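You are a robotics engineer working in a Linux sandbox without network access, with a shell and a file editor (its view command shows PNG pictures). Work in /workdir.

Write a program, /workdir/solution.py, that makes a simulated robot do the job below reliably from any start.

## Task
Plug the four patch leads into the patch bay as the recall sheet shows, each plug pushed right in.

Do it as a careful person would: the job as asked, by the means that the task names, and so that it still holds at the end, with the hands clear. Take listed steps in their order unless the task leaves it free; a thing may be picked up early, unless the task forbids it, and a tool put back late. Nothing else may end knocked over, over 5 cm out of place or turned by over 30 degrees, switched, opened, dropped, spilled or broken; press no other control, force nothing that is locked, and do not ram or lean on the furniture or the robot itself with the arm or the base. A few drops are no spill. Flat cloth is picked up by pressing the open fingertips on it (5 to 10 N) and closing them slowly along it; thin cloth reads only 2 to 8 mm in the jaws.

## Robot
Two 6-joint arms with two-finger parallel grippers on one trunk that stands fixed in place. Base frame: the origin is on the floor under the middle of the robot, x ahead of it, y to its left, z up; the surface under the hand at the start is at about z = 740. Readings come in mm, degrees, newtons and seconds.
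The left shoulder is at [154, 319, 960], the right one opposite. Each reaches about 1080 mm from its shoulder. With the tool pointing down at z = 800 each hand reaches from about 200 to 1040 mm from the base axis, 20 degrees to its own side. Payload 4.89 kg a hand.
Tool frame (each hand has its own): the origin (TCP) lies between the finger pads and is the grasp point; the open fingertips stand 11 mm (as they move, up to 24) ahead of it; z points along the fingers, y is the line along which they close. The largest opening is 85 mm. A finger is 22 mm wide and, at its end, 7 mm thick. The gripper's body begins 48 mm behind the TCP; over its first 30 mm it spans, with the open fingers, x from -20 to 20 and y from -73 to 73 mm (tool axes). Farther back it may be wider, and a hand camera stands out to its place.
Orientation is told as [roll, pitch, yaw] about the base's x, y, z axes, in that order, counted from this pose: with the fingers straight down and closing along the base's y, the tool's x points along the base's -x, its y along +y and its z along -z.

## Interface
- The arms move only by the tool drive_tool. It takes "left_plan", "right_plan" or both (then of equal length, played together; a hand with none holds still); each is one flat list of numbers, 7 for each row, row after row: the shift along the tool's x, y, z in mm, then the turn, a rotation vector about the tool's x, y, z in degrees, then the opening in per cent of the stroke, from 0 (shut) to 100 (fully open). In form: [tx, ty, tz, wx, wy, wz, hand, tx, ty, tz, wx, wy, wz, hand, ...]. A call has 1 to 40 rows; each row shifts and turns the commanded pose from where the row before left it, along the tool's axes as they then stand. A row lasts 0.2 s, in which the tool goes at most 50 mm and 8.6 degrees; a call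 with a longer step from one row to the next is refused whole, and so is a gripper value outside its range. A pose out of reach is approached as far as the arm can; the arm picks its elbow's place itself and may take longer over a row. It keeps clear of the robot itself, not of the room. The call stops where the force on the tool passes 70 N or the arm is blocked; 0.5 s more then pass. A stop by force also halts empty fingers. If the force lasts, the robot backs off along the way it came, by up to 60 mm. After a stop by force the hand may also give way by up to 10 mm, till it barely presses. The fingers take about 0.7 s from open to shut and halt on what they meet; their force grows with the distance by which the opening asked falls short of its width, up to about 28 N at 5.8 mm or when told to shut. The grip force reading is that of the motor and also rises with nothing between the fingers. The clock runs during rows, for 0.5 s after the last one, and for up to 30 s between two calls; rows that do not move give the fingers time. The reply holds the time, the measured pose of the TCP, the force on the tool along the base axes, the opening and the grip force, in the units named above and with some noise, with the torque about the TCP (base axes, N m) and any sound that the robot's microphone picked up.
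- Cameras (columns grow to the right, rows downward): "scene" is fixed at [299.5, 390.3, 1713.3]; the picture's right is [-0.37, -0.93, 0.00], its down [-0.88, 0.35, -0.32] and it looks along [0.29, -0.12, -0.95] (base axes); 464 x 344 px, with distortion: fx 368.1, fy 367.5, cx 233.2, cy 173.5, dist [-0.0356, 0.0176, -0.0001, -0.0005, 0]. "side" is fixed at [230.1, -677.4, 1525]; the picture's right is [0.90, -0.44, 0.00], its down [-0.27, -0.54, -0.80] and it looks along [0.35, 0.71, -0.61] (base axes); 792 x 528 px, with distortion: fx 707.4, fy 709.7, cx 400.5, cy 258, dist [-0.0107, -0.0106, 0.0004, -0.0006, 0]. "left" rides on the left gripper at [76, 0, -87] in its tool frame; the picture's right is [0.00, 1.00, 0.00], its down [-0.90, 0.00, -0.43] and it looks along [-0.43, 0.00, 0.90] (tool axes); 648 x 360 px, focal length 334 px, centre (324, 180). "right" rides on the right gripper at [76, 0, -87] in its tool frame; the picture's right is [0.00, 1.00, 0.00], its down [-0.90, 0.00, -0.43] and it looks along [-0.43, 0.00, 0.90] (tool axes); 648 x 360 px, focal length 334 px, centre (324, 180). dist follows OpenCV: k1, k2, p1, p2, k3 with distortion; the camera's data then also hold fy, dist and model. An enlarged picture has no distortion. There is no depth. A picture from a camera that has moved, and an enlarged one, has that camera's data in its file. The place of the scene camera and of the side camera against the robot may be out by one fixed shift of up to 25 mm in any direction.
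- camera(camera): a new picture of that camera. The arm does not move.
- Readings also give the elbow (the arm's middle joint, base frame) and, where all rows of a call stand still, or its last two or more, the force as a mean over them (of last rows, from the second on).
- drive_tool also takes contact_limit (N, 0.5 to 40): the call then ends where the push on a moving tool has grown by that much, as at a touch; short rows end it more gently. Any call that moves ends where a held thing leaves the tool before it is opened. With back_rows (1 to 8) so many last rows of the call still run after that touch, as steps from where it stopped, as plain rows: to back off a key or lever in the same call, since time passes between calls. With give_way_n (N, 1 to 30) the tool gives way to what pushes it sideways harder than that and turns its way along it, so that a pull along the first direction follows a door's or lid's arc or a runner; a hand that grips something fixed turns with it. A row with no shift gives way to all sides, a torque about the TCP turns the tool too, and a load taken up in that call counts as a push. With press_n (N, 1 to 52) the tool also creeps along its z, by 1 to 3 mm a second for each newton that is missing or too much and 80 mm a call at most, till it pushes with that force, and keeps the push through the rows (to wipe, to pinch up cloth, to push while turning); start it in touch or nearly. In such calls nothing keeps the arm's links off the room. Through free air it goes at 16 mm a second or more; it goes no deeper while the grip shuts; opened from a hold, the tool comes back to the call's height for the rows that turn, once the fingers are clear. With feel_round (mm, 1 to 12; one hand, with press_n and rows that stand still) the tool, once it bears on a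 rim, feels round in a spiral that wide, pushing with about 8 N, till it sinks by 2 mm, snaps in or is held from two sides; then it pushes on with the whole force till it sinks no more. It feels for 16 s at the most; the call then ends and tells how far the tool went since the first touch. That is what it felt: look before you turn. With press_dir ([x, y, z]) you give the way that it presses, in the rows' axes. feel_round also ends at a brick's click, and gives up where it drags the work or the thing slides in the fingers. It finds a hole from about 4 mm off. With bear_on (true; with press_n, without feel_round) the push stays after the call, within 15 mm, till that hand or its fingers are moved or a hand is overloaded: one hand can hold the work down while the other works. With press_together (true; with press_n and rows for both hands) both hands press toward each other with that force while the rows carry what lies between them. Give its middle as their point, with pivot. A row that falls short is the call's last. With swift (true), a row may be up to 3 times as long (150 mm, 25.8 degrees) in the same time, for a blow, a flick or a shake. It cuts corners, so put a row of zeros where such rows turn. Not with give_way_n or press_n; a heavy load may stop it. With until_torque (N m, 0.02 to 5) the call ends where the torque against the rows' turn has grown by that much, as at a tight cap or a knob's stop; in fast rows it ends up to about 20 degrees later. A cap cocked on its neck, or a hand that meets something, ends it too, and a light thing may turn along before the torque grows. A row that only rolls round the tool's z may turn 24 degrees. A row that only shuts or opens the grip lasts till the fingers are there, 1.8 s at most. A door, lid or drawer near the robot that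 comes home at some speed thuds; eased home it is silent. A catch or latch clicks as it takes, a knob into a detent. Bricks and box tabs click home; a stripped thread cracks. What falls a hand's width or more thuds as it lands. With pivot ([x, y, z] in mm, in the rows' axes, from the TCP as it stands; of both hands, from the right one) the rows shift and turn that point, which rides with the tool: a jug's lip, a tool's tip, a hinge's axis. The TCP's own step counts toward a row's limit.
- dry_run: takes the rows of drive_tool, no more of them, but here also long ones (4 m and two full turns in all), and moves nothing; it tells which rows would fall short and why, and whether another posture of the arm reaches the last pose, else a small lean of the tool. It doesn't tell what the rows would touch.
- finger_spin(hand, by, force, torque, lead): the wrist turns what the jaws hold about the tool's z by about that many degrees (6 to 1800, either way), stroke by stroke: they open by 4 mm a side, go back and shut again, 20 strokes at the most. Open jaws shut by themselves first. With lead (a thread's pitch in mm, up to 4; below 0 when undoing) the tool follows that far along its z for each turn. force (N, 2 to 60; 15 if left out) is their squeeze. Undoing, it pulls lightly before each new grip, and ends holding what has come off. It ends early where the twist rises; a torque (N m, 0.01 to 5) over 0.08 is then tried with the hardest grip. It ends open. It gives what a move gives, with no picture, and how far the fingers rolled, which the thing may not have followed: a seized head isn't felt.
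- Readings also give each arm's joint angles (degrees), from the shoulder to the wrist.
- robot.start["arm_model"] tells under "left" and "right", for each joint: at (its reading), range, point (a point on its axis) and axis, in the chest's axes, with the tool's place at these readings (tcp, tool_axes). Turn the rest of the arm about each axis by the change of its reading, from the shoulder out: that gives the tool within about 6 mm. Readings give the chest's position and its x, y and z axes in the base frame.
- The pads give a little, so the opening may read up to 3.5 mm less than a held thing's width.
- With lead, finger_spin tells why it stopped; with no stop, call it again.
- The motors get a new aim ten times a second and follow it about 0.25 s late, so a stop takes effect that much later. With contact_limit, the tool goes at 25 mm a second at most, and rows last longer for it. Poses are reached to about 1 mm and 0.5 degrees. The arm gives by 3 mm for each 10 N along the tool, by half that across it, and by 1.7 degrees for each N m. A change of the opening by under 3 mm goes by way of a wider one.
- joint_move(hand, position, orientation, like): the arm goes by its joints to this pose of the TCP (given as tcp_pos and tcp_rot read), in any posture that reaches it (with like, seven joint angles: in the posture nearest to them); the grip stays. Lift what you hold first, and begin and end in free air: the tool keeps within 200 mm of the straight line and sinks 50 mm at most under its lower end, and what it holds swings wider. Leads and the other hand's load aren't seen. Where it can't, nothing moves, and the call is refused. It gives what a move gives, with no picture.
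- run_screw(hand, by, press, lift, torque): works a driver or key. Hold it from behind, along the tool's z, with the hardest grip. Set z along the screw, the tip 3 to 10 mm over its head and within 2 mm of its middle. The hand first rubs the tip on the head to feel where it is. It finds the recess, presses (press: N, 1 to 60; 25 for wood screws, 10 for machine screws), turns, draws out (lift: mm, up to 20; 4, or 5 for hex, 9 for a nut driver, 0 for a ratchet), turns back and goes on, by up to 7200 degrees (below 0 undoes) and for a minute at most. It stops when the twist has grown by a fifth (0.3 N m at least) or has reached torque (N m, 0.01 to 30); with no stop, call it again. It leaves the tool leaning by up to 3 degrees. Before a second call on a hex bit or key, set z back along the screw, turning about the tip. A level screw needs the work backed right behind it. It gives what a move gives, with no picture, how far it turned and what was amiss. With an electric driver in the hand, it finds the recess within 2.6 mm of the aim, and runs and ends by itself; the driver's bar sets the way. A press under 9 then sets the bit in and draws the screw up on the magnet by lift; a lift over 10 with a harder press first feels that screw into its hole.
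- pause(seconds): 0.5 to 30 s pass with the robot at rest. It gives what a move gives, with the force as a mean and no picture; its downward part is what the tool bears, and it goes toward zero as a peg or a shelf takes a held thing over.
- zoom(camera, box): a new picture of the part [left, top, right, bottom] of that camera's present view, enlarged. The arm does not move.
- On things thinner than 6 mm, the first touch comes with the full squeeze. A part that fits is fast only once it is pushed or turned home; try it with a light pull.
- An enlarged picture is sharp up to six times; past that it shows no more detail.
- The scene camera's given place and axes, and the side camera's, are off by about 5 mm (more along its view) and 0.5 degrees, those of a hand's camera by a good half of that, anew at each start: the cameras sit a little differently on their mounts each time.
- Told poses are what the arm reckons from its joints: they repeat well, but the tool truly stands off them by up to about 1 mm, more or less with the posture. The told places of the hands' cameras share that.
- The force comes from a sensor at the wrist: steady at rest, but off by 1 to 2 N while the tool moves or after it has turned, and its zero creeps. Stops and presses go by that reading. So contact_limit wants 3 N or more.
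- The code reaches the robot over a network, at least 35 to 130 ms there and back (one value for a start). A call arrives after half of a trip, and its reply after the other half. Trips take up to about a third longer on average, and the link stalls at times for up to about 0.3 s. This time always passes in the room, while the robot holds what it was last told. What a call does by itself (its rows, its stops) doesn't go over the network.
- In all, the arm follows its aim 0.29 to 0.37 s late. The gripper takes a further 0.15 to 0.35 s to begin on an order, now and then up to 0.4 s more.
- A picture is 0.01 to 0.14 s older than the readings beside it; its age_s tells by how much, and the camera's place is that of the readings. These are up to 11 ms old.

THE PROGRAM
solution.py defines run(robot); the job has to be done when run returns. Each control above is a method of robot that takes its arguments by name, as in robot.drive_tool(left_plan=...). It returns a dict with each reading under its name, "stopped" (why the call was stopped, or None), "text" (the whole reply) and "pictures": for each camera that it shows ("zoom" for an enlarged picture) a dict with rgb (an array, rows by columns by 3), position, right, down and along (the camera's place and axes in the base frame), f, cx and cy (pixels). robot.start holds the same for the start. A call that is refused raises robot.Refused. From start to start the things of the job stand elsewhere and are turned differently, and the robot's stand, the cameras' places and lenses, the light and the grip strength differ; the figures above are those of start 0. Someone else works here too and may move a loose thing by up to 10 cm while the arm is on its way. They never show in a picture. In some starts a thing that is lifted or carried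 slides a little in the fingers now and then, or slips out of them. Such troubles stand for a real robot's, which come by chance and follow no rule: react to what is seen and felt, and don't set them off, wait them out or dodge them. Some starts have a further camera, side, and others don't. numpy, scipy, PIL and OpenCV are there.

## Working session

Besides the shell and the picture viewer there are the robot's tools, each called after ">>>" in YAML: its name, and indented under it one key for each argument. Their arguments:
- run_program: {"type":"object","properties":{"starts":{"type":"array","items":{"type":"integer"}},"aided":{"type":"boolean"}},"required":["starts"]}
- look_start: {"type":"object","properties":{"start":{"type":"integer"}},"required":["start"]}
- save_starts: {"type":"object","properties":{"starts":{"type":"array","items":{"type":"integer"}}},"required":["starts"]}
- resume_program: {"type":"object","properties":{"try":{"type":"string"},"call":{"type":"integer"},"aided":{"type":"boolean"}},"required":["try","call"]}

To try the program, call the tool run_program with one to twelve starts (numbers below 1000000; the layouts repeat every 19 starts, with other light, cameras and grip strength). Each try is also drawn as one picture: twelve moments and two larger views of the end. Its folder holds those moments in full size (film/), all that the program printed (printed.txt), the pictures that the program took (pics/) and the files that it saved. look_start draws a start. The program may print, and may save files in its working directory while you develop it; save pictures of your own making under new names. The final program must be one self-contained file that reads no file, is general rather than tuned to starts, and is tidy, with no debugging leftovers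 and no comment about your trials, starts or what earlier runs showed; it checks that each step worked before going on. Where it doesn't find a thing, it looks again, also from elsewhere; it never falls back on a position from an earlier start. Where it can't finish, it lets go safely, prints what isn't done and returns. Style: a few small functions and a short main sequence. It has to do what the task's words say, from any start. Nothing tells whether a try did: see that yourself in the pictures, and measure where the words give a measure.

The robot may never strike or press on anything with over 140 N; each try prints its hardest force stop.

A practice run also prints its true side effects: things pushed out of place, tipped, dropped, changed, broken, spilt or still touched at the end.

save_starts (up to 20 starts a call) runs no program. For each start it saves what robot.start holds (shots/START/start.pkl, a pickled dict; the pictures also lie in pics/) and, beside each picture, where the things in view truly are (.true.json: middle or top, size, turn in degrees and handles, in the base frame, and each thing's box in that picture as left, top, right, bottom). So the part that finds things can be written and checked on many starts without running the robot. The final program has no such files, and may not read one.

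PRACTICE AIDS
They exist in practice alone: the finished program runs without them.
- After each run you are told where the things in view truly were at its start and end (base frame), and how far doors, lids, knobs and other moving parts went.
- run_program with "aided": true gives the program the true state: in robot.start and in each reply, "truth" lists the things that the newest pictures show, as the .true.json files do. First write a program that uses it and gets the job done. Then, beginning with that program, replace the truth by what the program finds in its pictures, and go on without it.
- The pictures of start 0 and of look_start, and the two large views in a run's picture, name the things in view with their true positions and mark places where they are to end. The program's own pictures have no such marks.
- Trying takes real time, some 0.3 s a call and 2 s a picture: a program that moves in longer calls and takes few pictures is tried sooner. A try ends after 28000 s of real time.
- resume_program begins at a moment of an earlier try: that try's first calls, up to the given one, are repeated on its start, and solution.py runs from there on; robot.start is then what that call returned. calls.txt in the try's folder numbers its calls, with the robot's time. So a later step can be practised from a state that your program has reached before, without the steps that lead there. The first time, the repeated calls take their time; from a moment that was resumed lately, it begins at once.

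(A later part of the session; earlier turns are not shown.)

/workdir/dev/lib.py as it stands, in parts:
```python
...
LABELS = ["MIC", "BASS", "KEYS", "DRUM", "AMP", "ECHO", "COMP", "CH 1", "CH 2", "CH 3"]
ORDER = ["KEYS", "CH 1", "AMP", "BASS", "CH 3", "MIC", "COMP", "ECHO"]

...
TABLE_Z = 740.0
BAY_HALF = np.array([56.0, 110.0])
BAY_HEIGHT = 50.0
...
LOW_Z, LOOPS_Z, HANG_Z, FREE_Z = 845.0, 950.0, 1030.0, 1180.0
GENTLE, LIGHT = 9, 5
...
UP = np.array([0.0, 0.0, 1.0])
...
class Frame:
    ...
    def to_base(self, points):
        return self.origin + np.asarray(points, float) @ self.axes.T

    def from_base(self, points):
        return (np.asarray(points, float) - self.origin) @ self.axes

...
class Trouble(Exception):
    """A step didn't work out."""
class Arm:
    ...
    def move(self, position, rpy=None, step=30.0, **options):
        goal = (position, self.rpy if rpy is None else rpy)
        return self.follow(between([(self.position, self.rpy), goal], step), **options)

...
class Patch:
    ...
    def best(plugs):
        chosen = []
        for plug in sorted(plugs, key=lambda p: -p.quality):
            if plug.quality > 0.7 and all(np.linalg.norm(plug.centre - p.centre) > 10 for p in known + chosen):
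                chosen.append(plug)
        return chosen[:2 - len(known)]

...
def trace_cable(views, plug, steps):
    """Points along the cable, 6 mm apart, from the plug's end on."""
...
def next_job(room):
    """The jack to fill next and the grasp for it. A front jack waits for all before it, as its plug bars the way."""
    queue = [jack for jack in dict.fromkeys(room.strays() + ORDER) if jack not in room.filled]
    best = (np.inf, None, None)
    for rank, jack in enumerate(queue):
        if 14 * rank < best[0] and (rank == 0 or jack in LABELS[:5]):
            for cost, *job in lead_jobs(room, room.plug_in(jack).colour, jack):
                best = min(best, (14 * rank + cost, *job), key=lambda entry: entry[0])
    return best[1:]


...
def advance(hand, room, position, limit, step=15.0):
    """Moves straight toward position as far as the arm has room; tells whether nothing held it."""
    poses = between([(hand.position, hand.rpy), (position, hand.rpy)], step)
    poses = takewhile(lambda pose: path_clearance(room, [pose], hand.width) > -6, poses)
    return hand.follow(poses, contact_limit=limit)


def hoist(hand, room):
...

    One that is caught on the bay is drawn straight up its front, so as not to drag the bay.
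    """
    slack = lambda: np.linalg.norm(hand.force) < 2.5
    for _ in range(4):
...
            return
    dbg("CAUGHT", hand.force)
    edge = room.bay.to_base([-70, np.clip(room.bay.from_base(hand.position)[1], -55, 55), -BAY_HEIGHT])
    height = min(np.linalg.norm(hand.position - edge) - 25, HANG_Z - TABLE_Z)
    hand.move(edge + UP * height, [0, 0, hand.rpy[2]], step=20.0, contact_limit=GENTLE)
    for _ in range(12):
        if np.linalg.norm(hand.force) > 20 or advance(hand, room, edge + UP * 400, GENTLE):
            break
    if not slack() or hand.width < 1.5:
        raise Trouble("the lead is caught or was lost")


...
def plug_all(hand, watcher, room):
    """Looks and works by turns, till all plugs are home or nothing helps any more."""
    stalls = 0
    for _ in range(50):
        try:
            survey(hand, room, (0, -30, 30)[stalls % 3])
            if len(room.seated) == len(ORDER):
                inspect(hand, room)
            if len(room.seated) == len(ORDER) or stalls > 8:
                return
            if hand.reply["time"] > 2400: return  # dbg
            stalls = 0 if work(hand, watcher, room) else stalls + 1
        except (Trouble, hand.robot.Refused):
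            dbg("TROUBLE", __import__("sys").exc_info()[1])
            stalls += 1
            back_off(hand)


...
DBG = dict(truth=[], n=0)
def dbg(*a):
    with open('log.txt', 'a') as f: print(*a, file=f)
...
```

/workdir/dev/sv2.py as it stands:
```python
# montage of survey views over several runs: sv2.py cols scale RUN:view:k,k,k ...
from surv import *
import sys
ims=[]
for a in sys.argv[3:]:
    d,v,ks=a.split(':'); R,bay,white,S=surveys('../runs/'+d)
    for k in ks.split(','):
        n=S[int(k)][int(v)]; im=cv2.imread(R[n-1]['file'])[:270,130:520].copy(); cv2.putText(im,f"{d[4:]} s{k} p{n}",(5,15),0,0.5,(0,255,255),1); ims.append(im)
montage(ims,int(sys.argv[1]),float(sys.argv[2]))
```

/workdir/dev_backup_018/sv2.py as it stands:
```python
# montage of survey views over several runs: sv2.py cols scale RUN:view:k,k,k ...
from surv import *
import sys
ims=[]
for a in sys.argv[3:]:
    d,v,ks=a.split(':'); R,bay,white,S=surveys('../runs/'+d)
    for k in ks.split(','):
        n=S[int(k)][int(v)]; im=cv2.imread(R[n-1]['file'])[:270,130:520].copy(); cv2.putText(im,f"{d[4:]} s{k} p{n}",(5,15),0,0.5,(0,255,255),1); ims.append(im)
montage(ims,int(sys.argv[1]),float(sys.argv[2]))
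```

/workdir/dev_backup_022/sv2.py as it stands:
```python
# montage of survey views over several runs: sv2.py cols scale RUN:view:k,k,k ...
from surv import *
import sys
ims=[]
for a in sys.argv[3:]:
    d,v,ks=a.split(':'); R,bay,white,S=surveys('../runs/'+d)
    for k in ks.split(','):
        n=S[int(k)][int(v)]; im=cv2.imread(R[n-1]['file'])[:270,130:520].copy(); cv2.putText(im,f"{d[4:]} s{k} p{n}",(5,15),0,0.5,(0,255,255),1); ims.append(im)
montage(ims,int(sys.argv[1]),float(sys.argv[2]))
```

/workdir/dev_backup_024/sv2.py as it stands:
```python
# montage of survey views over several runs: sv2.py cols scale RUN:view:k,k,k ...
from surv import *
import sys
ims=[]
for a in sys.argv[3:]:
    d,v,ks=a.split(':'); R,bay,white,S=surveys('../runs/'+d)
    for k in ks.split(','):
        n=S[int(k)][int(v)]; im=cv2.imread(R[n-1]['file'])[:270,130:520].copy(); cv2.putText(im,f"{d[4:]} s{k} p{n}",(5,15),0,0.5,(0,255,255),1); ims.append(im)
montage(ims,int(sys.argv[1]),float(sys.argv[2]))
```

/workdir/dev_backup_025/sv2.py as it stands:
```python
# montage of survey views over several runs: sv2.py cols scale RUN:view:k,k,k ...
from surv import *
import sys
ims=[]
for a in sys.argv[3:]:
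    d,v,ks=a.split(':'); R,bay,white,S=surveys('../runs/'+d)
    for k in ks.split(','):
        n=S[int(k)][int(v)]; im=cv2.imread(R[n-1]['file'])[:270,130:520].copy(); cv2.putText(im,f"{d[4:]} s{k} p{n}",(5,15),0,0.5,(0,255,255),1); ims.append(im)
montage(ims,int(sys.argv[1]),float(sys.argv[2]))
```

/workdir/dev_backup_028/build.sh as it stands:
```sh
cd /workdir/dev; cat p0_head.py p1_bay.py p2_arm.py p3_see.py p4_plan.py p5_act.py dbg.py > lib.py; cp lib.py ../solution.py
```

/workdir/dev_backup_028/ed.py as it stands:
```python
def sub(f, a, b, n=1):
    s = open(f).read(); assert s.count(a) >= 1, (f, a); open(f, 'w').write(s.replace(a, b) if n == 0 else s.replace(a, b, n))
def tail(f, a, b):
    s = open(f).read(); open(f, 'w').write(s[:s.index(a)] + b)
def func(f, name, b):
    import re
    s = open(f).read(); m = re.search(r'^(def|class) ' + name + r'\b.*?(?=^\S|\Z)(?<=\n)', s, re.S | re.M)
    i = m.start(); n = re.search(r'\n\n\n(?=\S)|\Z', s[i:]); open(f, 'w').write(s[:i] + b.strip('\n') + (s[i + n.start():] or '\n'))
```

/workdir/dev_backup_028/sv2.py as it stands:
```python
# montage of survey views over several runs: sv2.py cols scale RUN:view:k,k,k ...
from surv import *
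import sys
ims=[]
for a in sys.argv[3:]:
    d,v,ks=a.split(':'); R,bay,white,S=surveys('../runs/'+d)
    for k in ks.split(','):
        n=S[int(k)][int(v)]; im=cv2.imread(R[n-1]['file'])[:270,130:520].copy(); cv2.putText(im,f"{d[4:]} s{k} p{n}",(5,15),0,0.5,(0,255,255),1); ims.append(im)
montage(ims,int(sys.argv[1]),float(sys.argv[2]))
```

View /workdir/dev/m.png

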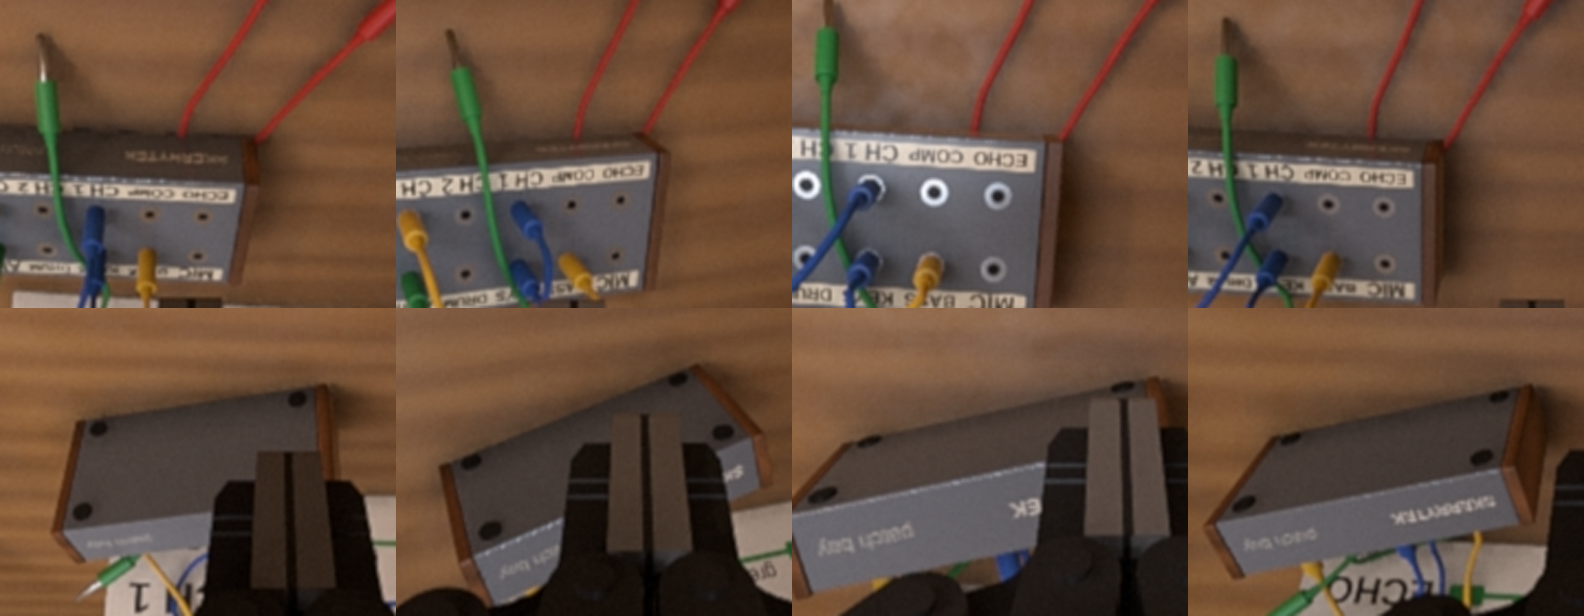

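```bash
cd /workdir; for r in 029_start67 029_start65 029_start62; do echo == $r; grep calib runs/$r/log.txt | cut -c1-40; n=$(grep -n 'CAUGHT' runs/$r/log.txt | head -1 | cut -d: -f1); sed -n "$((n-14)),$((n+$([ $r = 029_start65 ] && echo 42 || echo 8)))p" runs/$r/log.txt | sed 's/ \+/ /g; s/stopped in row \([0-9]*\) (left hand): the force on the tool changed.*/STOP \1/; s/\[.contact_limit.\]/c/' | grep -v '^travel\|picture\|^watch' | cut -c1-130; done; cd dev; python sv2.py 4 1.0 029_start67:0:0,1,2,3 029_start65:0:3,4,5,6
```

```text
== 029_start67
calib [797.1 125.5 791.2   1.9   2.8   1
 . 54.0 l [665.1 53.8 965.7] [ 0.2 44.6 70.6] F [ 0.7 0. -3.2] w 25.0 0.0 [] 
 . 60.3 l [664.5 52. 835.6] [-0.3 45.2 70.2] F [0.2 0.2 0.6] w 25.0 0.1 c 
close look <blue [659. 38.5 747. ] [-34. -94. 0.] q0.98> -> <blue [658.4 38.6 747.7] [-34. -94. 1.] q0.98> 1.0 true <blue [657.1 3
 . 64.0 l [662.9 52.8 773. ] [ 0.4 45.2 70.2] F [ 0.1 0.2 -0.2] w 25.0 0.0 c 
 . 65.3 l [663.9 53.7 765.7] [-0.5 44.7 69.6] F [ 0.2 -0.3 0.3] w 25.0 0.1 c 
 . 66.9 l [664. 53.7 765.7] [-0.5 44.7 69.6] F [ 0.1 -0.3 0.2] w 14.0 34.7 [] 
 . 69.2 l [664.4 53.5 800.9] [-0.5 44.7 69.6] F [ 0. 0.6 -1.1] w 14.0 35.0 c 
 . 71.5 l [665. 53.4 835.7] [-0.5 44.7 69.6] F [ 0.8 1.4 -1.3] w 14.0 34.9 c 
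 . 74.3 l [665.4 53.9 879.1] [-0.5 44.7 69.6] F [ 0.8 1.2 -1.6] w 14.0 34.9 c STOP 4
 . 75.9 l [664.6 53.5 893.4] [-0.5 44.8 69.6] F [ 0.6 0.8 -0.8] w 14.0 34.4 c STOP 2
 . 77.2 l [664.9 53.7 899.7] [-0.5 44.7 69.6] F [ 0.6 0.2 -1. ] w 14.0 34.5 c STOP 2
 . 78.4 l [664.7 53.2 904.1] [-0.5 44.8 69.6] F [ 0.1 1.4 -1.5] w 14.0 35.0 c STOP 1
CAUGHT [ 0.1 1.4 -1.5]
 . 80.9 l [707.6 63.1 895.4] [ 0.1 15. 69.3] F [-0.4 0.8 0.6] w 14.0 35.0 c 
 . 82.7 l [728.8 67.6 891.4] [ 0. 0. 69.6] F [-0.7 0.8 -0.9] w 14.0 35.2 c 
 . 93.5 l [ 729.5 67.7 1141.3] [ 0.4 -0.2 69.6] F [-0.2 0.2 -0.3] w 14.0 34.9 c 
insert KEYS back [-1. -0. -0.] 0.0
 . 96.8 l [ 684.1 86.1 1101.8] [ 0. -16.2 45.5] F [0. 0.1 0.9] w 14.0 34.8 c 
 . 100.1 l [ 637.8 104.1 1062. ] [ -0.1 -32.4 21.2] F [-0.5 -0.1 -0.4] w 14.0 34.3 c 
 . 109.9 l [601.1 117.9 862.3] [ -0.1 -45.1 1.8] F [-0.5 0. 0.7] w 14.0 34.4 c 
== 029_start65
calib [916.4 208.  789.1   3.    1.9   1
 option <yellow [704.6 306.4 747. ] [42. 91. -0.] q0.99> BASS (45, 0, 0, 6.3) False False 11.16
 option <yellow [817.5 166.8 747. ] [88. 47. -0.] q0.81> BASS (45, 15, 0, 6.3) True False 6.77
JOB BASS <yellow [817.5 166.8 747. ] [88. 47. -0.] q0.81> (45, 15, 0, 6.3) True False 3.7
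 . 419.3 l [806.3 157.5 967.7] [ 0.6 44.9 -136.2] F [-1.1 -1.1 0.1] w 32.1 0.0 [] 
 . 425.9 l [805.5 157.7 835.7] [ -0.1 44.9 -136.7] F [0.9 0.1 0.5] w 32.1 0.1 c 
close look <yellow [817.5 166.8 747. ] [88. 47. -0.] q0.81> -> <yellow [819.4 168.2 746.8] [86. 51. 6.] q0.89> 0.95552766 true <ye
 . 429.9 l [807. 158.7 773.2] [ -0.2 45.2 -134.8] F [-0.8 0.2 0.5] w 32.1 0.0 c 
 . 431.3 l [808.1 158.4 765.5] [ -0.2 45.2 -134.8] F [-0.6 -0.4 0.3] w 32.1 0.0 c 
 . 432.9 l [808.1 158.4 765.6] [ -0.2 44.7 -134.8] F [-0.1 -1. -0.1] w 14.7 34.9 [] 
 . 435.4 l [808. 158.4 800.3] [ -0.2 44.7 -134.9] F [ 0.8 0.1 -0.9] w 14.7 34.8 c 
 . 437.9 l [808.5 158.5 835.4] [ -0.2 44.7 -134.8] F [ 0. -0.3 0.2] w 14.7 35.0 c 
 . 451.0 l [ 807.9 157.2 1134.7] [ -0.1 44.8 -134.9] F [ 1.4 -0.5 -3.3] w 14.1 35.0 c STOP 21
CAUGHT [ 1.4 -0.5 -3.3]
 . 454.9 l [ 835. 158.7 1064.8] [ 0.3 15.1 -134.5] F [-0.2 -0.5 -1.1] w 14.1 34.1 c 
 . 457.4 l [ 848.9 160.3 1030.5] [ 0.1 -0.1 -134.4] F [ 0.9 0.3 -0.3] w 14.1 34.9 c 
 . 460.6 l [ 848.6 159.6 1084. ] [ 0.1 -0.1 -134.4] F [-0.7 1.1 -1.4] w 14.1 34.5 c 
insert BASS back [-0.9 0.5 -0. ] 0.36
 . 463.8 l [ 821.2 207.9 1069.6] [ 0. -11.8 -106.4] F [ 0.2 0. -0.1] w 14.1 34.9 c 
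 . 466.9 l [ 793. 256.8 1055.4] [ 0.3 -23.7 -78.1] F [ 1.6 0.7 -2. ] w 14.1 34.7 c 
 . 470.1 l [ 764.8 306.2 1041.5] [ 0.5 -35.7 -50.1] F [ 0.7 0.6 -2.3] w 14.1 34.1 c 
 . 479.9 l [743.3 345.3 860.8] [ 0.4 -45.1 -27.4] F [ 0.2 -0.1 0.3] w 14.1 35.0 c 
held 41 az -27 pitch -1.3 tip 0.3 3.2 q1.00 
 . 489.7 l [919.5 254.5 860.8] [ 0.5 -45. -27.4] F [-0.5 0.4 1. ] w 14.1 34.1 c 
aim [0.2 0.2 0. ] 6
 . 491.3 l [919.3 255.5 854. ] [ -0.1 -46.5 -27.1] F [0.7 1.1 1.5] w 14.1 35.2 c 
 . 495.8 l [919.8 255.4 835.1] [ -0.1 -46.3 -27.1] F [ 2.7 -1.2 2.4] w 14.1 35.0 ['press_n', 'press_dir', 'feel_round'] stopped in
 . 497.6 l [919.7 255.3 836.9] [ -0.1 -46.3 -27.1] F [1.6 0.2 1.9] w 14.1 34.9 ['press_n', 'press_dir'] 
 . 499.6 l [919.4 255.7 846. ] [ -0.2 -46.6 -27.1] F [-0.5 -0.7 -0.3] w 14.1 34.5 c 
 . 501.4 l [919.2 255.4 863.3] [ -0.1 -46.6 -27.2] F [ 0.2 0.5 -1.7] w 13.5 34.6 c 
TROUBLE no entry
 . 510.4 l [741.9 344.3 861.9] [ 0.2 -45. -27. ] F [ 1.2 -1. -0.2] w 13.5 34.9 c 
insert BASS back [-0.9 0.5 -0. ] 1.3599999999999999
 . 511.8 l [740.5 345.5 863.5] [ -0.3 -46.2 -26.7] F [ 1.1 -1. 0. ] w 13.5 34.7 c 
held 43 az -27 pitch -1.5 tip 1.4 0.4 q1.00 
 . 521.6 l [918.1 255.1 863.5] [ -0.3 -46.3 -26.7] F [0.4 1. 0.6] w 13.5 35.1 c 
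aim [-0.2 0. 0. ] 3
 . 523.3 l [919.6 255.7 854.9] [ 0.2 -47.6 -27.1] F [-0.1 -0.5 1.7] w 13.5 34.4 c 
 . 530.8 l [918.9 256.2 838.1] [ -0.6 -48.2 -26.9] F [0.1 0. 4.7] w 13.5 34.7 ['press_n', 'press_dir', 'feel_round'] stopped in ro
 . 532.6 l [918.8 255.9 842.8] [ -0.6 -48.4 -26.9] F [0.1 0.6 3. ] w 13.5 34.3 ['press_n', 'press_dir'] 
 . 534.6 l [919.2 255.7 850.5] [ -0.5 -48.4 -26.9] F [-0.2 -0.7 0.2] w 13.5 34.9 c 
 . 536.2 l [919.4 256. 863.5] [ -0.5 -48.4 -27. ] F [ 0.5 -0.1 0.4] w 13.5 35.0 c 
TROUBLE no entry
 . 545.2 l [740.8 344.9 864.7] [ -0.4 -45.9 -26.8] F [ 0.1 -0.4 -1. ] w 13.5 34.2 c 
insert BASS back [-0.9 0.5 -0. ] 2.36
 . 546.6 l [740.4 345.6 863.3] [ 0.4 -47.7 -27.3] F [ 1.7 -1.4 0.2] w 13.5 34.8 c 
== 029_start62
calib [743.  167.9 790.8  -2.8  -2.2  -2
 loose [<red [583.2 325.3 746.2] [-93. 35. -5.] q0.94>, <red [563.2 285.9 746.5] [-91. 41. -7.] q0.94>, <yellow [712.1 456.3 747.3
 option <blue [639.6 205.4 747. ] [-11. -99. 0.] q0.97> KEYS (45, 30, 0, 6.3) True False 2.67
 option <blue [590.2 209.6 747. ] [-10. -99. 0.] q0.95> KEYS (45, -15, 0, 6.3) True False 2.01
JOB KEYS <blue [590.2 209.6 747. ] [-10. -99. 0.] q0.95> (45, -15, 0, 6.3) True False 1.3
 . 49.6 l [594.1 224.6 966.2] [ 0.2 45. 69.1] F [-1.8 2.6 2.5] w 32.0 0.0 [] 
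 . 56.0 l [594.6 223.6 835.2] [ 0.2 45. 69.1] F [-0.2 -0.2 0.9] w 32.0 0.1 c 
close look <blue [590.2 209.6 747. ] [-10. -99. 0.] q0.95> -> <blue [589.3 210.2 749.3] [-10. -99. 6.] q0.96> 0.99959683 true <blu
 . 59.8 l [593.4 224.7 773.5] [ 0.2 45. 69.5] F [-0.2 0.5 -0.4] w 32.0 0.1 c 
 . 61.3 l [593.2 224.9 765.7] [-0.5 45.2 69.1] F [-0.6 -0.2 0.1] w 32.0 0.0 c 
 . 62.8 l [593.2 225. 766.1] [-0.5 45.3 69.1] F [-0.3 -0.4 1.5] w 14.0 40.9 [] 
 . 65.2 l [592.6 225.1 800.4] [-0.5 45.2 69.1] F [ 0.3 -0.6 -0.5] w 14.0 40.3 c 
 . 67.5 l [593. 224.7 835. ] [-0.5 45.2 69.1] F [ 0.8 1.8 -1.6] w 14.0 40.9 c 
CAUGHT [ 0.8 1.8 -1.6]
 . 70.2 l [642.9 222.3 838.8] [-0.2 17.8 69.2] F [-1.4 -0.7 1.6] w 14.0 40.8 c 
 . 72.5 l [675.4 220.3 841.6] [-0.1 0.1 69.1] F [-0.2 -0.1 0.3] w 14.0 40.6 c 
 . 85.4 l [ 675.3 219.3 1140.9] [ 0. 0.1 69.1] F [ 0.9 0.8 -0.2] w 14.0 41.0 c 
insert KEYS back [-1. 0. -0.] 0.0
 . 88.7 l [ 630.3 204.5 1101.5] [ 0.3 -16.2 43.5] F [-0.3 -0.6 -2.2] w 14.0 41.3 c 
 . 92.0 l [ 584.1 189.4 1062.5] [ 0.3 -32.3 17.6] F [ 0.9 -0.5 -1.7] w 14.0 40.5 c 
 . 101.8 l [547.7 179. 862.8] [ 0.5 -45. -3.3] F [-0.7 0.4 -2.4] w 14.0 40.5 c 
```

View /workdir/dev/m.png

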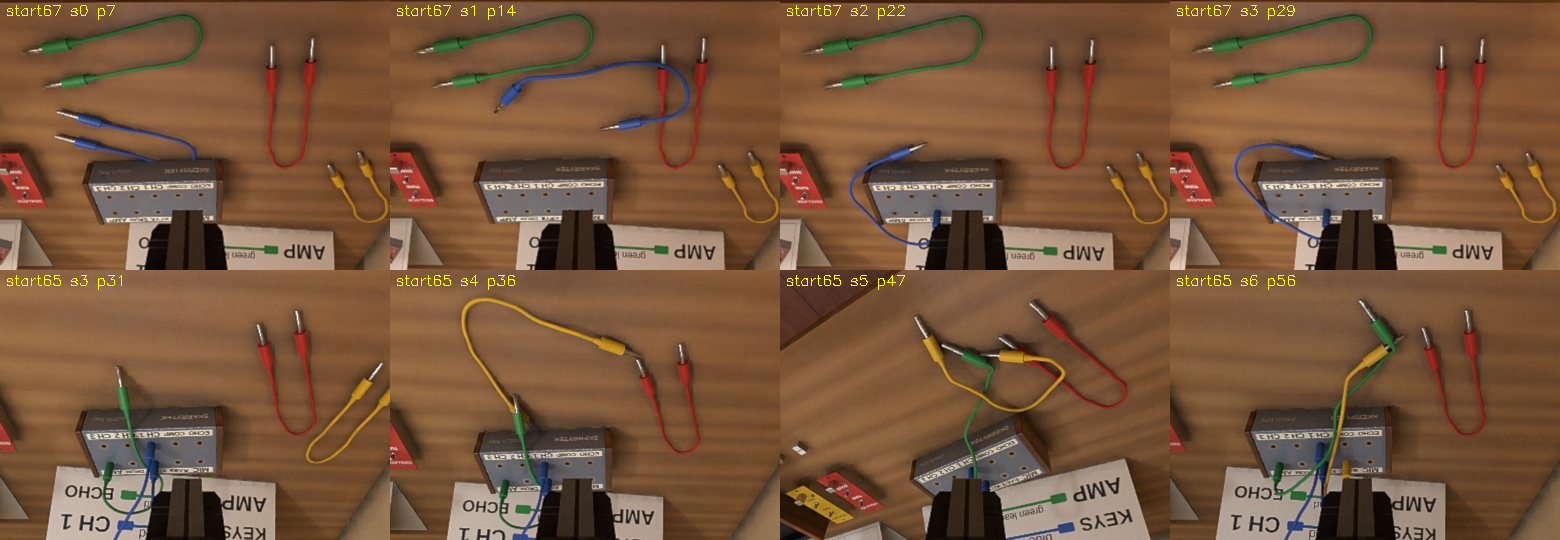

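```bash
cd /workdir/dev; cat > e43.py <<'EOF'
from ed import *
func('p5_act.py','hoist','''
def ease_out(hand, room, foot):
    """Draws a caught lead straight up from foot. Where the bay comes up with it, sets that down again in time."""
    height = min(np.linalg.norm(hand.position - foot) - 25, HANG_Z - TABLE_Z)
    hand.move(foot + UP * height, [0, 0, hand.rpy[2]], step=20.0, contact_limit=GENTLE)
    unloaded = hand.position
    for _ in range(40):
        advance(hand, room, np.append(foot[:2], hand.position[2] + 12), GENTLE, step=6.0)
        pull = np.linalg.norm(hand.force)
        if pull < 6:
            unloaded = hand.position
        if pull > 20 or hand.position[2] > min(unloaded[2] + 35, FREE_Z - 40):
            break
    if pull > 2.5:
        dbg("TROUBLE held fast", hand.position - unloaded, pull)
        hand.move(unloaded - UP * 15, step=4.0)
    return pull <= 2.5


def hoist(hand, room, plug):
    """Lifts a loose lead till it hangs free of any that it crosses.

    One that runs under the bay may lie round a foot: it is drawn up on its own side of that, so as not to wind it on.
    """
    slack = lambda: np.linalg.norm(hand.force) < 2.5
    for _ in range(4):
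        if slack() and advance(hand, room, [*hand.position[:2], FREE_Z], 3.5) and slack():
            return
    path = room.bay.from_base(trace_cable(room.views, plug, 26))
    y = path[np.maximum((abs(path[:, :2]) - BAY_HALF).max(1), 8).argmin(), 1]
    dbg("CAUGHT", hand.force, "enters at", y)
    front, side = [-70, np.clip(y / 2, -40, 40), -BAY_HEIGHT], [-20, 124 * np.sign(y), -BAY_HEIGHT]
    places = [front, side] if abs(y) < 85 else [side, front]
    if not any(ease_out(hand, room, foot) for foot in room.bay.to_base(places)) or hand.width < 1.5:
        raise Trouble("the lead is caught or was lost")
''')
sub('p5_act.py','hoist(hand, room)\n','hoist(hand, room, grasp.plug)\n')
EOF
python e43.py; sh build.sh; cat > x5.py <<'EOF'
# experiment: blue, then only the freeing of red
s=open('lib.py').read()
s=s.replace('ORDER = ["KEYS", "CH 1", "AMP", "BASS", "CH 3", "MIC", "COMP", "ECHO"]','ORDER = ["KEYS", "CH 1", "MIC", "AMP", "BASS", "CH 3", "COMP", "ECHO"]')
s=s.replace('''            if hand.reply["time"] > 2400: return  # dbg
''','''            if hand.reply["time"] > 520 or DBG.get("freed"): print(room.bay.origin - room.home, room.bay.yaw); return
            if "CH 1" in room.filled and not DBG.get("chosen"):
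                DBG["chosen"] = 1
                reds = sorted([p for p in room.loose if p.colour == "red"], key=lambda p: room.bay.from_base(p.centre)[1])
                k = int(hand.robot.start["pictures"]["scene"]["position"][0] * 10) % 2
                if len(reds) == 2: room.loose.remove(reds[k]); dbg("JOB leg", "left" if k == 0 else "right")
''')
s=s.replace('''            hoist(hand, room, grasp.plug)
''','''            hoist(hand, room, grasp.plug)
            if grasp.plug.colour == "red": DBG["freed"] = 1; grasp.direct = False
''')
s=s.replace('if 14 * rank < best[0] and','if rank == 0 and')
open('../solution.py','w').write(s)
EOF
python x5.py; python -c "print([9505+19*k for k in range(12)], 9505%19)"
```

```text
[9505, 9524, 9543, 9562, 9581, 9600, 9619, 9638, 9657, 9676, 9695, 9714] 5
```

>>> run_program:
  starts: [9505,9524,9543,9562,9581,9600,9619,9638,9657,9676]
  aided: true

```text
start 9505: the program ran to its end; ended at 532 s after 219 calls; force stops 0; side effects: none; picture: runs/030_start9505/film.png
truly, at the start (base frame, mm): red patch lead middle [664.0, 267.0, 745.0]; red plug middle [551.0, 294.0, 747.0], turned -29.0 degrees; red plug middle [571.0, 332.0, 747.0], turned -1.0 degrees; yellow patch lead middle [813.0, 480.0, 744.0]; yellow plug middle [722.0, 409.0, 747.0], turned -91.0 degrees; yellow plug middle [701.0, 452.0, 747.0], turned 131.0 degrees; blue patch lead middle [625.0, 310.0, 744.0]; blue plug middle [637.0, 196.0, 747.0], turned 136.0 degrees; blue plug middle [588.0, 201.0, 748.0], turned -135.0 degrees; green patch lead middle [506.0, 125.0, 744.0]; green plug middle [570.0, 29.0, 747.0], turned -25.0 degrees; green plug middle [526.0, 11.0, 747.0], turned -26.0 degrees; thumb nut middle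 [525.0, -100.0, 747.0], turned 90.0 degrees; slider cap middle [590.0, -100.0, 747.0], turned -90.0 degrees; knob middle [525.0, -155.0, 748.0], turned -90.0 degrees; thumb nut middle [590.0, -155.0, 747.0], turned 90.0 degrees
truly, at the end (base frame, mm): red patch lead middle [690.0, 270.0, 774.0]; red plug middle [765.0, 234.0, 805.0], turned 118.0 degrees; red plug middle [747.0, 272.0, 801.0], turned 18.0 degrees; yellow patch lead middle [813.0, 480.0, 744.0]; yellow plug middle [722.0, 408.0, 747.0], turned 119.0 degrees; yellow plug middle [701.0, 452.0, 747.0], turned 134.0 degrees; blue patch lead middle [776.0, 131.0, 868.0]; blue plug middle [710.0, 159.0, 797.0], turned 19.0 degrees; blue plug middle [754.0, 163.0, 797.0], turned 0.0 degrees; green patch lead middle [504.0, 124.0, 744.0]; green plug middle [570.0, 29.0, 747.0], turned -136.0 degrees; green plug middle [526.0, 11.0, 747.0], turned 1.0 degrees; knob middle [590.0, -210.0, 748.0], turned -90.0 degrees; envelope module middle [720.0, -185.0, 763.0], turned -90.0 degrees; thumb nut middle [590.0, -155.0, 747.0], turned 90.0 degrees; thumb nut middle [525.0, -210.0, 747.0], turned 90.0 degrees
[-10.   -8.1  -1.1] 4.23887127639095
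Not done: no plug is home in MIC, AMP, BASS, CH 3, COMP, ECHO

start 9524: the program ran to its end; ended at 575 s after 239 calls; force stops 0; side effects: none; picture: runs/030_start9524/film.png
truly, at the start (base frame, mm): red patch lead middle [664.0, 267.0, 745.0]; red plug middle [551.0, 294.0, 747.0], turned -29.0 degrees; red plug middle [571.0, 332.0, 747.0], turned -1.0 degrees; yellow patch lead middle [813.0, 480.0, 744.0]; yellow plug middle [722.0, 408.0, 747.0], turned -91.0 degrees; yellow plug middle [701.0, 451.0, 747.0], turned 131.0 degrees; blue patch lead middle [625.0, 310.0, 744.0]; blue plug middle [637.0, 196.0, 747.0], turned 136.0 degrees; blue plug middle [588.0, 200.0, 748.0], turned -135.0 degrees; green patch lead middle [506.0, 124.0, 744.0]; green plug middle [570.0, 29.0, 747.0], turned -25.0 degrees; green plug middle [526.0, 11.0, 747.0], turned -26.0 degrees; thumb nut middle [525.0, -100.0, 747.0], turned 90.0 degrees; knob middle [525.0, -155.0, 748.0], turned -90.0 degrees; slider cap middle [590.0, -100.0, 747.0], turned -90.0 degrees; thumb nut middle [590.0, -155.0, 747.0], turned 90.0 degrees
truly, at the end (base frame, mm): red patch lead middle [587.0, 164.0, 756.0]; red plug middle [670.0, 208.0, 748.0], turned -120.0 degrees; red plug middle [517.0, 232.0, 748.0], turned -93.0 degrees; yellow patch lead middle [813.0, 480.0, 744.0]; yellow plug middle [721.0, 412.0, 747.0], turned -69.0 degrees; yellow plug middle [701.0, 451.0, 747.0], turned 130.0 degrees; blue patch lead middle [788.0, 134.0, 866.0]; blue plug middle [735.0, 179.0, 796.0], turned 32.0 degrees; blue plug middle [777.0, 170.0, 796.0], turned -16.0 degrees; green patch lead middle [505.0, 124.0, 744.0]; green plug middle [570.0, 29.0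, 747.0], turned -139.0 degrees; green plug middle [526.0, 11.0, 747.0], turned -81.0 degrees; knob middle [590.0, -210.0, 748.0], turned -90.0 degrees; envelope module middle [720.0, -185.0, 763.0], turned -90.0 degrees; thumb nut middle [590.0, -155.0, 747.0], turned 90.0 degrees; thumb nut middle [525.0, -210.0, 747.0], turned 90.0 degrees
[13.6  6.8  0.2] -11.909348989205792
Not done: no plug is home in MIC, AMP, BASS, CH 3, COMP, ECHO

start 9543: the program ran to its end; ended at 520 s after 209 calls; force stops 0; side effects: none; picture: runs/030_start9543/film.png
truly, at the start (base frame, mm): red patch lead middle [664.0, 267.0, 745.0]; red plug middle [551.0, 294.0, 747.0], turned -29.0 degrees; red plug middle [571.0, 332.0, 747.0], turned -1.0 degrees; yellow patch lead middle [813.0, 480.0, 744.0]; yellow plug middle [722.0, 408.0, 747.0], turned -91.0 degrees; yellow plug middle [701.0, 451.0, 747.0], turned 131.0 degrees; blue patch lead middle [625.0, 310.0, 744.0]; blue plug middle [637.0, 196.0, 747.0], turned 136.0 degrees; blue plug middle [588.0, 200.0, 748.0], turned -135.0 degrees; green patch lead middle [506.0, 124.0, 744.0]; green plug middle [570.0, 29.0, 747.0], turned -25.0 degrees; green plug middle [526.0, 11.0, 747.0], turned -26.0 degrees; thumb nut middle [525.0, -100.0, 747.0], turned 90.0 degrees; slider cap middle [590.0, -100.0, 747.0], turned -90.0 degrees; knob middle [525.0, -155.0, 748.0], turned -90.0 degrees; thumb nut middle [590.0, -155.0, 747.0], turned 90.0 degrees
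truly, at the end (base frame, mm): red patch lead middle [743.0, 300.0, 746.0]; red plug middle [825.0, 286.0, 747.0], turned 94.0 degrees; red plug middle [835.0, 318.0, 747.0], turned -54.0 degrees; yellow patch lead middle [813.0, 480.0, 744.0]; yellow plug middle [722.0, 409.0, 747.0], turned -82.0 degrees; yellow plug middle [701.0, 451.0, 747.0], turned 131.0 degrees; blue patch lead middle [789.0, 130.0, 862.0]; blue plug middle [732.0, 176.0, 799.0], turned 48.0 degrees; blue plug middle [775.0, 168.0, 798.0], turned -12.0 degrees; green patch lead middle [504.0, 124.0, 744.0]; green plug middle [570.0, 29.0, 747.0], turned -120.0 degrees; green plug middle [526.0, 11.0, 747.0], turned 2.0 degrees; knob middle [590.0, -210.0, 748.0], turned -90.0 degrees; envelope module middle [720.0, -185.0, 763.0], turned -90.0 degrees; thumb nut middle [590.0, -155.0, 747.0], turned 90.0 degrees; thumb nut middle [525.0, -210.0, 747.0], turned 90.0 degrees
Not done: no plug is home in MIC, AMP, BASS, CH 3, COMP, ECHO

start 9562: the program ran to its end; ended at 430 s after 179 calls; force stops 0; side effects: none; picture: runs/030_start9562/film.png
truly, at the start (base frame, mm): red patch lead middle [664.0, 267.0, 745.0]; red plug middle [551.0, 294.0, 747.0], turned -29.0 degrees; red plug middle [571.0, 332.0, 747.0], turned -1.0 degrees; yellow patch lead middle [813.0, 480.0, 744.0]; yellow plug middle [722.0, 408.0, 747.0], turned -91.0 degrees; yellow plug middle [701.0, 451.0, 747.0], turned 131.0 degrees; blue patch lead middle [625.0, 310.0, 744.0]; blue plug middle [637.0, 196.0, 747.0], turned 136.0 degrees; blue plug middle [588.0, 200.0, 748.0], turned -135.0 degrees; green patch lead middle [506.0, 124.0, 744.0]; green plug middle [570.0, 29.0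, 747.0], turned -25.0 degrees; green plug middle [526.0, 11.0, 747.0], turned -26.0 degrees; thumb nut middle [525.0, -100.0, 747.0], turned 90.0 degrees; slider cap middle [590.0, -100.0, 747.0], turned -90.0 degrees; knob middle [525.0, -155.0, 748.0], turned -90.0 degrees; thumb nut middle [590.0, -155.0, 747.0], turned 90.0 degrees
truly, at the end (base frame, mm): red patch lead middle [581.0, 206.0, 770.0]; red plug middle [564.0, 100.0, 749.0], turned -176.0 degrees; red plug middle [693.0, 292.0, 747.0], turned -64.0 degrees; yellow patch lead middle [813.0, 480.0, 744.0]; yellow plug middle [722.0, 408.0, 747.0], turned -91.0 degrees; yellow plug middle [701.0, 451.0, 747.0], turned 131.0 degrees; blue patch lead middle [770.0, 130.0, 868.0]; blue plug middle [704.0, 154.0, 796.0], turned 51.0 degrees; blue plug middle [747.0, 161.0, 796.0], turned 2.0 degrees; green patch lead middle [504.0, 124.0, 744.0]; green plug middle [571.0, 29.0, 747.0], turned -140.0 degrees; green plug middle [526.0, 11.0, 747.0], turned 3.0 degrees; knob middle [590.0, -210.0, 748.0], turned -90.0 degrees; envelope module middle [720.0, -185.0, 763.0], turned -90.0 degrees; thumb nut middle [590.0, -155.0, 747.0], turned 90.0 degrees; thumb nut middle [525.0, -210.0, 747.0], turned 90.0 degrees
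[-14.2 -11.3  -1.3] 7.297277855359555
Not done: no plug is home in MIC, AMP, BASS, CH 3, COMP, ECHO

start 9581: the program ran to its end; ended at 435 s after 191 calls; force stops 0; side effects: none; picture: runs/030_start9581/film.png
truly, at the start (base frame, mm): red patch lead middle [664.0, 267.0, 745.0]; red plug middle [551.0, 294.0, 747.0], turned -29.0 degrees; red plug middle [571.0, 332.0, 747.0], turned -1.0 degrees; yellow patch lead middle [813.0, 480.0, 744.0]; yellow plug middle [722.0, 408.0, 747.0], turned -91.0 degrees; yellow plug middle [701.0, 451.0, 747.0], turned 131.0 degrees; blue patch lead middle [625.0, 310.0, 744.0]; blue plug middle [637.0, 196.0, 747.0], turned 136.0 degrees; blue plug middle [588.0, 200.0, 748.0], turned -135.0 degrees; green patch lead middle [506.0, 124.0, 744.0]; green plug middle [570.0, 29.0, 747.0], turned -25.0 degrees; green plug middle [526.0, 11.0, 747.0], turned -26.0 degrees; thumb nut middle [525.0, -100.0, 747.0], turned 90.0 degrees; slider cap middle [590.0, -100.0, 747.0], turned -90.0 degrees; knob middle [525.0, -155.0, 748.0], turned -90.0 degrees; thumb nut middle [590.0, -155.0, 747.0], turned 90.0 degrees
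truly, at the end (base frame, mm): red patch lead middle [507.0, 112.0, 762.0]; red plug middle [567.0, 107.0, 749.0], turned -164.0 degrees; red plug middle [589.0, 126.0, 747.0], turned -131.0 degrees; yellow patch lead middle [813.0, 480.0, 744.0]; yellow plug middle [722.0, 408.0, 747.0], turned -91.0 degrees; yellow plug middle [701.0, 451.0, 747.0], turned 131.0 degrees; blue patch lead middle [767.0, 131.0, 872.0]; blue plug middle [700.0, 152.0, 796.0], turned 25.0 degrees; blue plug middle [743.0, 160.0, 796.0], turned 7.0 degrees; green patch lead middle [450.0, 71.0, 742.0]; green plug middle [560.0, 30.0, 747.0], turned 61.0 degrees; green plug middle [535.0, 1.0, 747.0], turned 61.0 degrees; knob middle [590.0, -210.0, 748.0], turned -90.0 degrees; envelope module middle [720.0, -185.0, 763.0], turned -90.0 degrees; thumb nut middle [590.0, -155.0, 747.0], turned 90.0 degrees; thumb nut middle [525.0, -210.0, 747.0], turned 90.0 degrees
[-20.  -13.5  -0.3] 10.29730647798183
Not done: no plug is home in MIC, AMP, BASS, CH 3, COMP, ECHO

start 9600: the program ran to its end; ended at 584 s after 249 calls; force stops 0; side effects: none; picture: runs/030_start9600/film.png
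truly, at the start (base frame, mm): red patch lead middle [664.0, 267.0, 745.0]; red plug middle [551.0, 294.0, 747.0], turned -29.0 degrees; red plug middle [571.0, 332.0, 747.0], turned -1.0 degrees; yellow patch lead middle [813.0, 480.0, 744.0]; yellow plug middle [722.0, 408.0, 747.0], turned -91.0 degrees; yellow plug middle [701.0, 451.0, 747.0], turned 131.0 degrees; blue patch lead middle [625.0, 310.0, 744.0]; blue plug middle [637.0, 196.0, 747.0], turned 136.0 degrees; blue plug middle [588.0, 200.0, 748.0], turned -135.0 degrees; green patch lead middle [506.0, 124.0, 744.0]; green plug middle [570.0, 29.0, 747.0], turned -25.0 degrees; green plug middle [526.0, 11.0, 747.0], turned -26.0 degrees; thumb nut middle [525.0, -100.0, 747.0], turned 90.0 degrees; slider cap middle [590.0, -100.0, 747.0], turned -90.0 degrees; thumb nut middle [590.0, -155.0, 747.0], turned 90.0 degrees; knob middle [525.0, -155.0, 748.0], turned -90.0 degrees
truly, at the end (base frame, mm): red patch lead middle [718.0, 277.0, 766.0]; red plug middle [767.0, 292.0, 747.0], turned -70.0 degrees; red plug middle [657.0, 259.0, 747.0], turned -70.0 degrees; yellow patch lead middle [813.0, 480.0, 744.0]; yellow plug middle [722.0, 409.0, 747.0], turned -69.0 degrees; yellow plug middle [701.0, 451.0, 747.0], turned 131.0 degrees; blue patch lead middle [793.0, 117.0, 873.0]; blue plug middle [737.0, 157.0, 797.0], turned 4.0 degrees; blue plug middle [780.0, 153.0, 796.0], turned -10.0 degrees; green patch lead middle [504.0, 124.0, 744.0]; green plug middle [570.0, 29.0, 747.0], turned -141.0 degrees; green plug middle [526.0, 11.0, 747.0], turned -29.0 degrees; knob middle [590.0, -210.0, 748.0], turned -90.0 degrees; envelope module middle [720.0, -185.0, 763.0], turned -90.0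 degrees; thumb nut middle [590.0, -155.0, 747.0], turned 90.0 degrees; thumb nut middle [525.0, -210.0, 747.0], turned 90.0 degrees
[ 15.  -12.9  -0.1] -4.621142359217962
Not done: no plug is home in MIC, AMP, BASS, CH 3, COMP, ECHO

start 9619: the program ran to its end; ended at 336 s after 136 calls; force stops 0; side effects: none; picture: runs/030_start9619/film.png
truly, at the start (base frame, mm): red patch lead middle [664.0, 267.0, 745.0]; red plug middle [551.0, 294.0, 747.0], turned -29.0 degrees; red plug middle [571.0, 332.0, 747.0], turned -1.0 degrees; yellow patch lead middle [813.0, 480.0, 744.0]; yellow plug middle [722.0, 408.0, 747.0], turned -91.0 degrees; yellow plug middle [701.0, 451.0, 747.0], turned 131.0 degrees; blue patch lead middle [625.0, 310.0, 744.0]; blue plug middle [637.0, 196.0, 747.0], turned 136.0 degrees; blue plug middle [588.0, 200.0, 748.0], turned -135.0 degrees; green patch lead middle [506.0, 124.0, 744.0]; green plug middle [570.0, 29.0, 747.0], turned -25.0 degrees; green plug middle [526.0, 11.0, 747.0], turned -26.0 degrees; thumb nut middle [525.0, -100.0, 747.0], turned 90.0 degrees; slider cap middle [590.0, -100.0, 747.0], turned -90.0 degrees; knob middle [525.0, -155.0, 748.0], turned -90.0 degrees; thumb nut middle [590.0, -155.0, 747.0], turned 90.0 degrees
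truly, at the end (base frame, mm): red patch lead middle [487.0, 129.0, 714.0]; red plug middle [624.0, 120.0, 762.0], turned -93.0 degrees; red plug middle [439.0, 138.0, 572.0], turned 91.0 degrees; yellow patch lead middle [813.0, 480.0, 744.0]; yellow plug middle [723.0, 408.0, 747.0], turned 124.0 degrees; yellow plug middle [701.0, 451.0, 747.0], turned 144.0 degrees; blue patch lead middle [779.0, 133.0, 870.0]; blue plug middle [719.0, 168.0, 796.0], turned 23.0 degrees; blue plug middle [763.0, 167.0, 796.0], turned -1.0 degrees; green patch lead middle [510.0, 116.0, 744.0]; green plug middle [566.0, 11.0, 747.0], turned -86.0 degrees; green plug middle [526.0, 8.0, 747.0], turned 13.0 degrees; knob middle [590.0, -210.0, 748.0], turned -90.0 degrees; envelope module middle [720.0, -185.0, 763.0], turned -90.0 degrees; thumb nut middle [590.0, -155.0, 747.0], turned 90.0 degrees; thumb nut middle [525.0, -210.0, 747.0], turned 90.0 degrees
[0. 0. 0.] -2.870830864338501
Not done: no plug is home in MIC, AMP, BASS, CH 3, COMP, ECHO

start 9638: the program ran to its end; ended at 440 s after 180 calls; force stops 0; side effects: none; picture: runs/030_start9638/film.png
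truly, at the start (base frame, mm): red patch lead middle [664.0, 267.0, 745.0]; red plug middle [551.0, 294.0, 747.0], turned -29.0 degrees; red plug middle [571.0, 332.0, 747.0], turned -1.0 degrees; yellow patch lead middle [813.0, 480.0, 744.0]; yellow plug middle [722.0, 408.0, 747.0], turned -91.0 degrees; yellow plug middle [701.0, 451.0, 747.0], turned 131.0 degrees; blue patch lead middle [625.0, 310.0, 744.0]; blue plug middle [637.0, 196.0, 747.0], turned 136.0 degrees; blue plug middle [588.0, 200.0, 748.0], turned -135.0 degrees; green patch lead middle [506.0, 124.0, 744.0]; green plug middle [570.0, 29.0, 747.0], turned -25.0 degrees; green plug middle [526.0, 11.0, 747.0], turned -26.0 degrees; thumb nut middle [525.0, -100.0, 747.0], turned 90.0 degrees; slider cap middle [590.0, -100.0, 747.0], turned -90.0 degrees; thumb nut middle [590.0, -155.0, 747.0], turned 90.0 degrees; knob middle [525.0, -155.0, 748.0], turned -90.0 degrees
truly, at the end (base frame, mm): red patch lead middle [540.0, 227.0, 765.0]; red plug middle [563.0, 108.0, 748.0], turned 173.0 degrees; red plug middle [645.0, 316.0, 747.0], turned -78.0 degrees; yellow patch lead middle [813.0, 480.0, 744.0]; yellow plug middle [722.0, 408.0, 747.0], turned -91.0 degrees; yellow plug middle [701.0, 451.0, 747.0], turned 131.0 degrees; blue patch lead middle [777.0, 136.0, 866.0]; blue plug middle [710.0, 162.0, 796.0], turned 47.0 degrees; blue plug middle [754.0, 164.0, 796.0], turned 10.0 degrees; green patch lead middle [506.0, 124.0, 744.0]; green plug middle [570.0, 29.0, 747.0], turned -145.0 degrees; green plug middle [526.0, 11.0, 747.0], turned -26.0 degrees; knob middle [590.0, -210.0, 748.0], turned -90.0 degrees; envelope module middle [720.0, -185.0, 763.0], turned -90.0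 degrees; thumb nut middle [590.0, -155.0, 747.0], turned 90.0 degrees; thumb nut middle [525.0, -210.0, 747.0], turned 90.0 degrees
[-9.2 -5.7 -0.5] 3.8644259206286904
Not done: no plug is home in MIC, AMP, BASS, CH 3, COMP, ECHO

start 9657: the program ran to its end; ended at 551 s after 226 calls; force stops 0; side effects: none; picture: runs/030_start9657/film.png
truly, at the start (base frame, mm): red patch lead middle [664.0, 267.0, 745.0]; red plug middle [551.0, 294.0, 747.0], turned -29.0 degrees; red plug middle [571.0, 332.0, 747.0], turned -1.0 degrees; yellow patch lead middle [813.0, 480.0, 744.0]; yellow plug middle [722.0, 408.0, 747.0], turned -91.0 degrees; yellow plug middle [701.0, 451.0, 747.0], turned 131.0 degrees; blue patch lead middle [625.0, 310.0, 744.0]; blue plug middle [637.0, 196.0, 747.0], turned 136.0 degrees; blue plug middle [588.0, 200.0, 748.0], turned -135.0 degrees; green patch lead middle [506.0, 124.0, 744.0]; green plug middle [570.0, 29.0, 747.0], turned -25.0 degrees; green plug middle [526.0, 11.0, 747.0], turned -26.0 degrees; thumb nut middle [525.0, -100.0, 747.0], turned 90.0 degrees; slider cap middle [590.0, -100.0, 747.0], turned -90.0 degrees; knob middle [525.0, -155.0, 748.0], turned -90.0 degrees; thumb nut middle [590.0, -155.0, 747.0], turned 90.0 degrees
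truly, at the end (base frame, mm): red patch lead middle [731.0, 278.0, 757.0]; red plug middle [734.0, 314.0, 750.0], turned 128.0 degrees; red plug middle [817.0, 230.0, 749.0], turned 137.0 degrees; yellow patch lead middle [813.0, 480.0, 744.0]; yellow plug middle [722.0, 408.0, 747.0], turned -91.0 degrees; yellow plug middle [701.0, 451.0, 747.0], turned 131.0 degrees; blue patch lead middle [771.0, 147.0, 892.0]; blue plug middle [715.0, 165.0, 797.0], turned 18.0 degrees; blue plug middle [759.0, 166.0, 797.0], turned -3.0 degrees; green patch lead middle [505.0, 124.0, 744.0]; green plug middle [570.0, 28.0, 747.0], turned -138.0 degrees; green plug middle [526.0, 11.0, 747.0], turned -78.0 degrees; knob middle [590.0, -210.0, 748.0], turned -90.0 degrees; envelope module middle [720.0, -185.0, 763.0], turned -90.0 degrees; thumb nut middle [590.0, -155.0, 747.0], turned 90.0 degrees; thumb nut middle [525.0, -210.0, 747.0], turned 90.0 degrees
[-4.1 -3.3 -0.9] 0.39002607636854375
Not done: no plug is home in MIC, AMP, BASS, CH 3, COMP, ECHO

start 9676: the program ran to its end; ended at 587 s after 254 calls; force stops 0; side effects: none; picture: runs/030_start9676/film.png
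truly, at the start (base frame, mm): red patch lead middle [664.0, 267.0, 745.0]; red plug middle [551.0, 294.0, 747.0], turned -29.0 degrees; red plug middle [571.0, 332.0, 747.0], turned -1.0 degrees; yellow patch lead middle [813.0, 480.0, 744.0]; yellow plug middle [722.0, 409.0, 747.0], turned -91.0 degrees; yellow plug middle [701.0, 452.0, 747.0], turned 131.0 degrees; blue patch lead middle [625.0, 310.0, 744.0]; blue plug middle [637.0, 196.0, 747.0], turned 136.0 degrees; blue plug middle [588.0, 201.0, 748.0], turned -135.0 degrees; green patch lead middle [506.0, 125.0, 744.0]; green plug middle [570.0, 29.0, 747.0], turned -25.0 degrees; green plug middle [526.0, 11.0, 747.0], turned -26.0 degrees; thumb nut middle [525.0, -100.0, 747.0], turned 90.0 degrees; slider cap middle [590.0, -100.0, 747.0], turned -90.0 degrees; knob middle [525.0, -155.0, 748.0], turned -90.0 degrees; thumb nut middle [590.0, -155.0, 747.0], turned 90.0 degrees
truly, at the end (base frame, mm): red patch lead middle [599.0, 198.0, 763.0]; red plug middle [571.0, 88.0, 747.0], turned -155.0 degrees; red plug middle [543.0, 285.0, 747.0], turned -119.0 degrees; yellow patch lead middle [813.0, 480.0, 744.0]; yellow plug middle [722.0, 409.0, 747.0], turned -91.0 degrees; yellow plug middle [701.0, 452.0, 747.0], turned 131.0 degrees; blue patch lead middle [781.0, 149.0, 896.0]; blue plug middle [735.0, 176.0, 796.0], turned 7.0 degrees; blue plug middle [778.0, 168.0, 796.0], turned -8.0 degrees; green patch lead middle [506.0, 125.0, 744.0]; green plug middle [570.0, 29.0, 747.0], turned 8.0 degrees; green plug middle [526.0, 11.0, 747.0], turned -55.0 degrees; knob middle [590.0, -210.0, 748.0], turned -90.0 degrees; envelope module middle [720.0, -185.0, 763.0], turned -90.0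 degrees; thumb nut middle [590.0, -155.0, 747.0], turned 90.0 degrees; thumb nut middle [525.0, -210.0, 747.0], turned 90.0 degrees
[15.8  3.5 -1.2] -11.297521963055777
Not done: no plug is home in MIC, AMP, BASS, CH 3, COMP, ECHO
```

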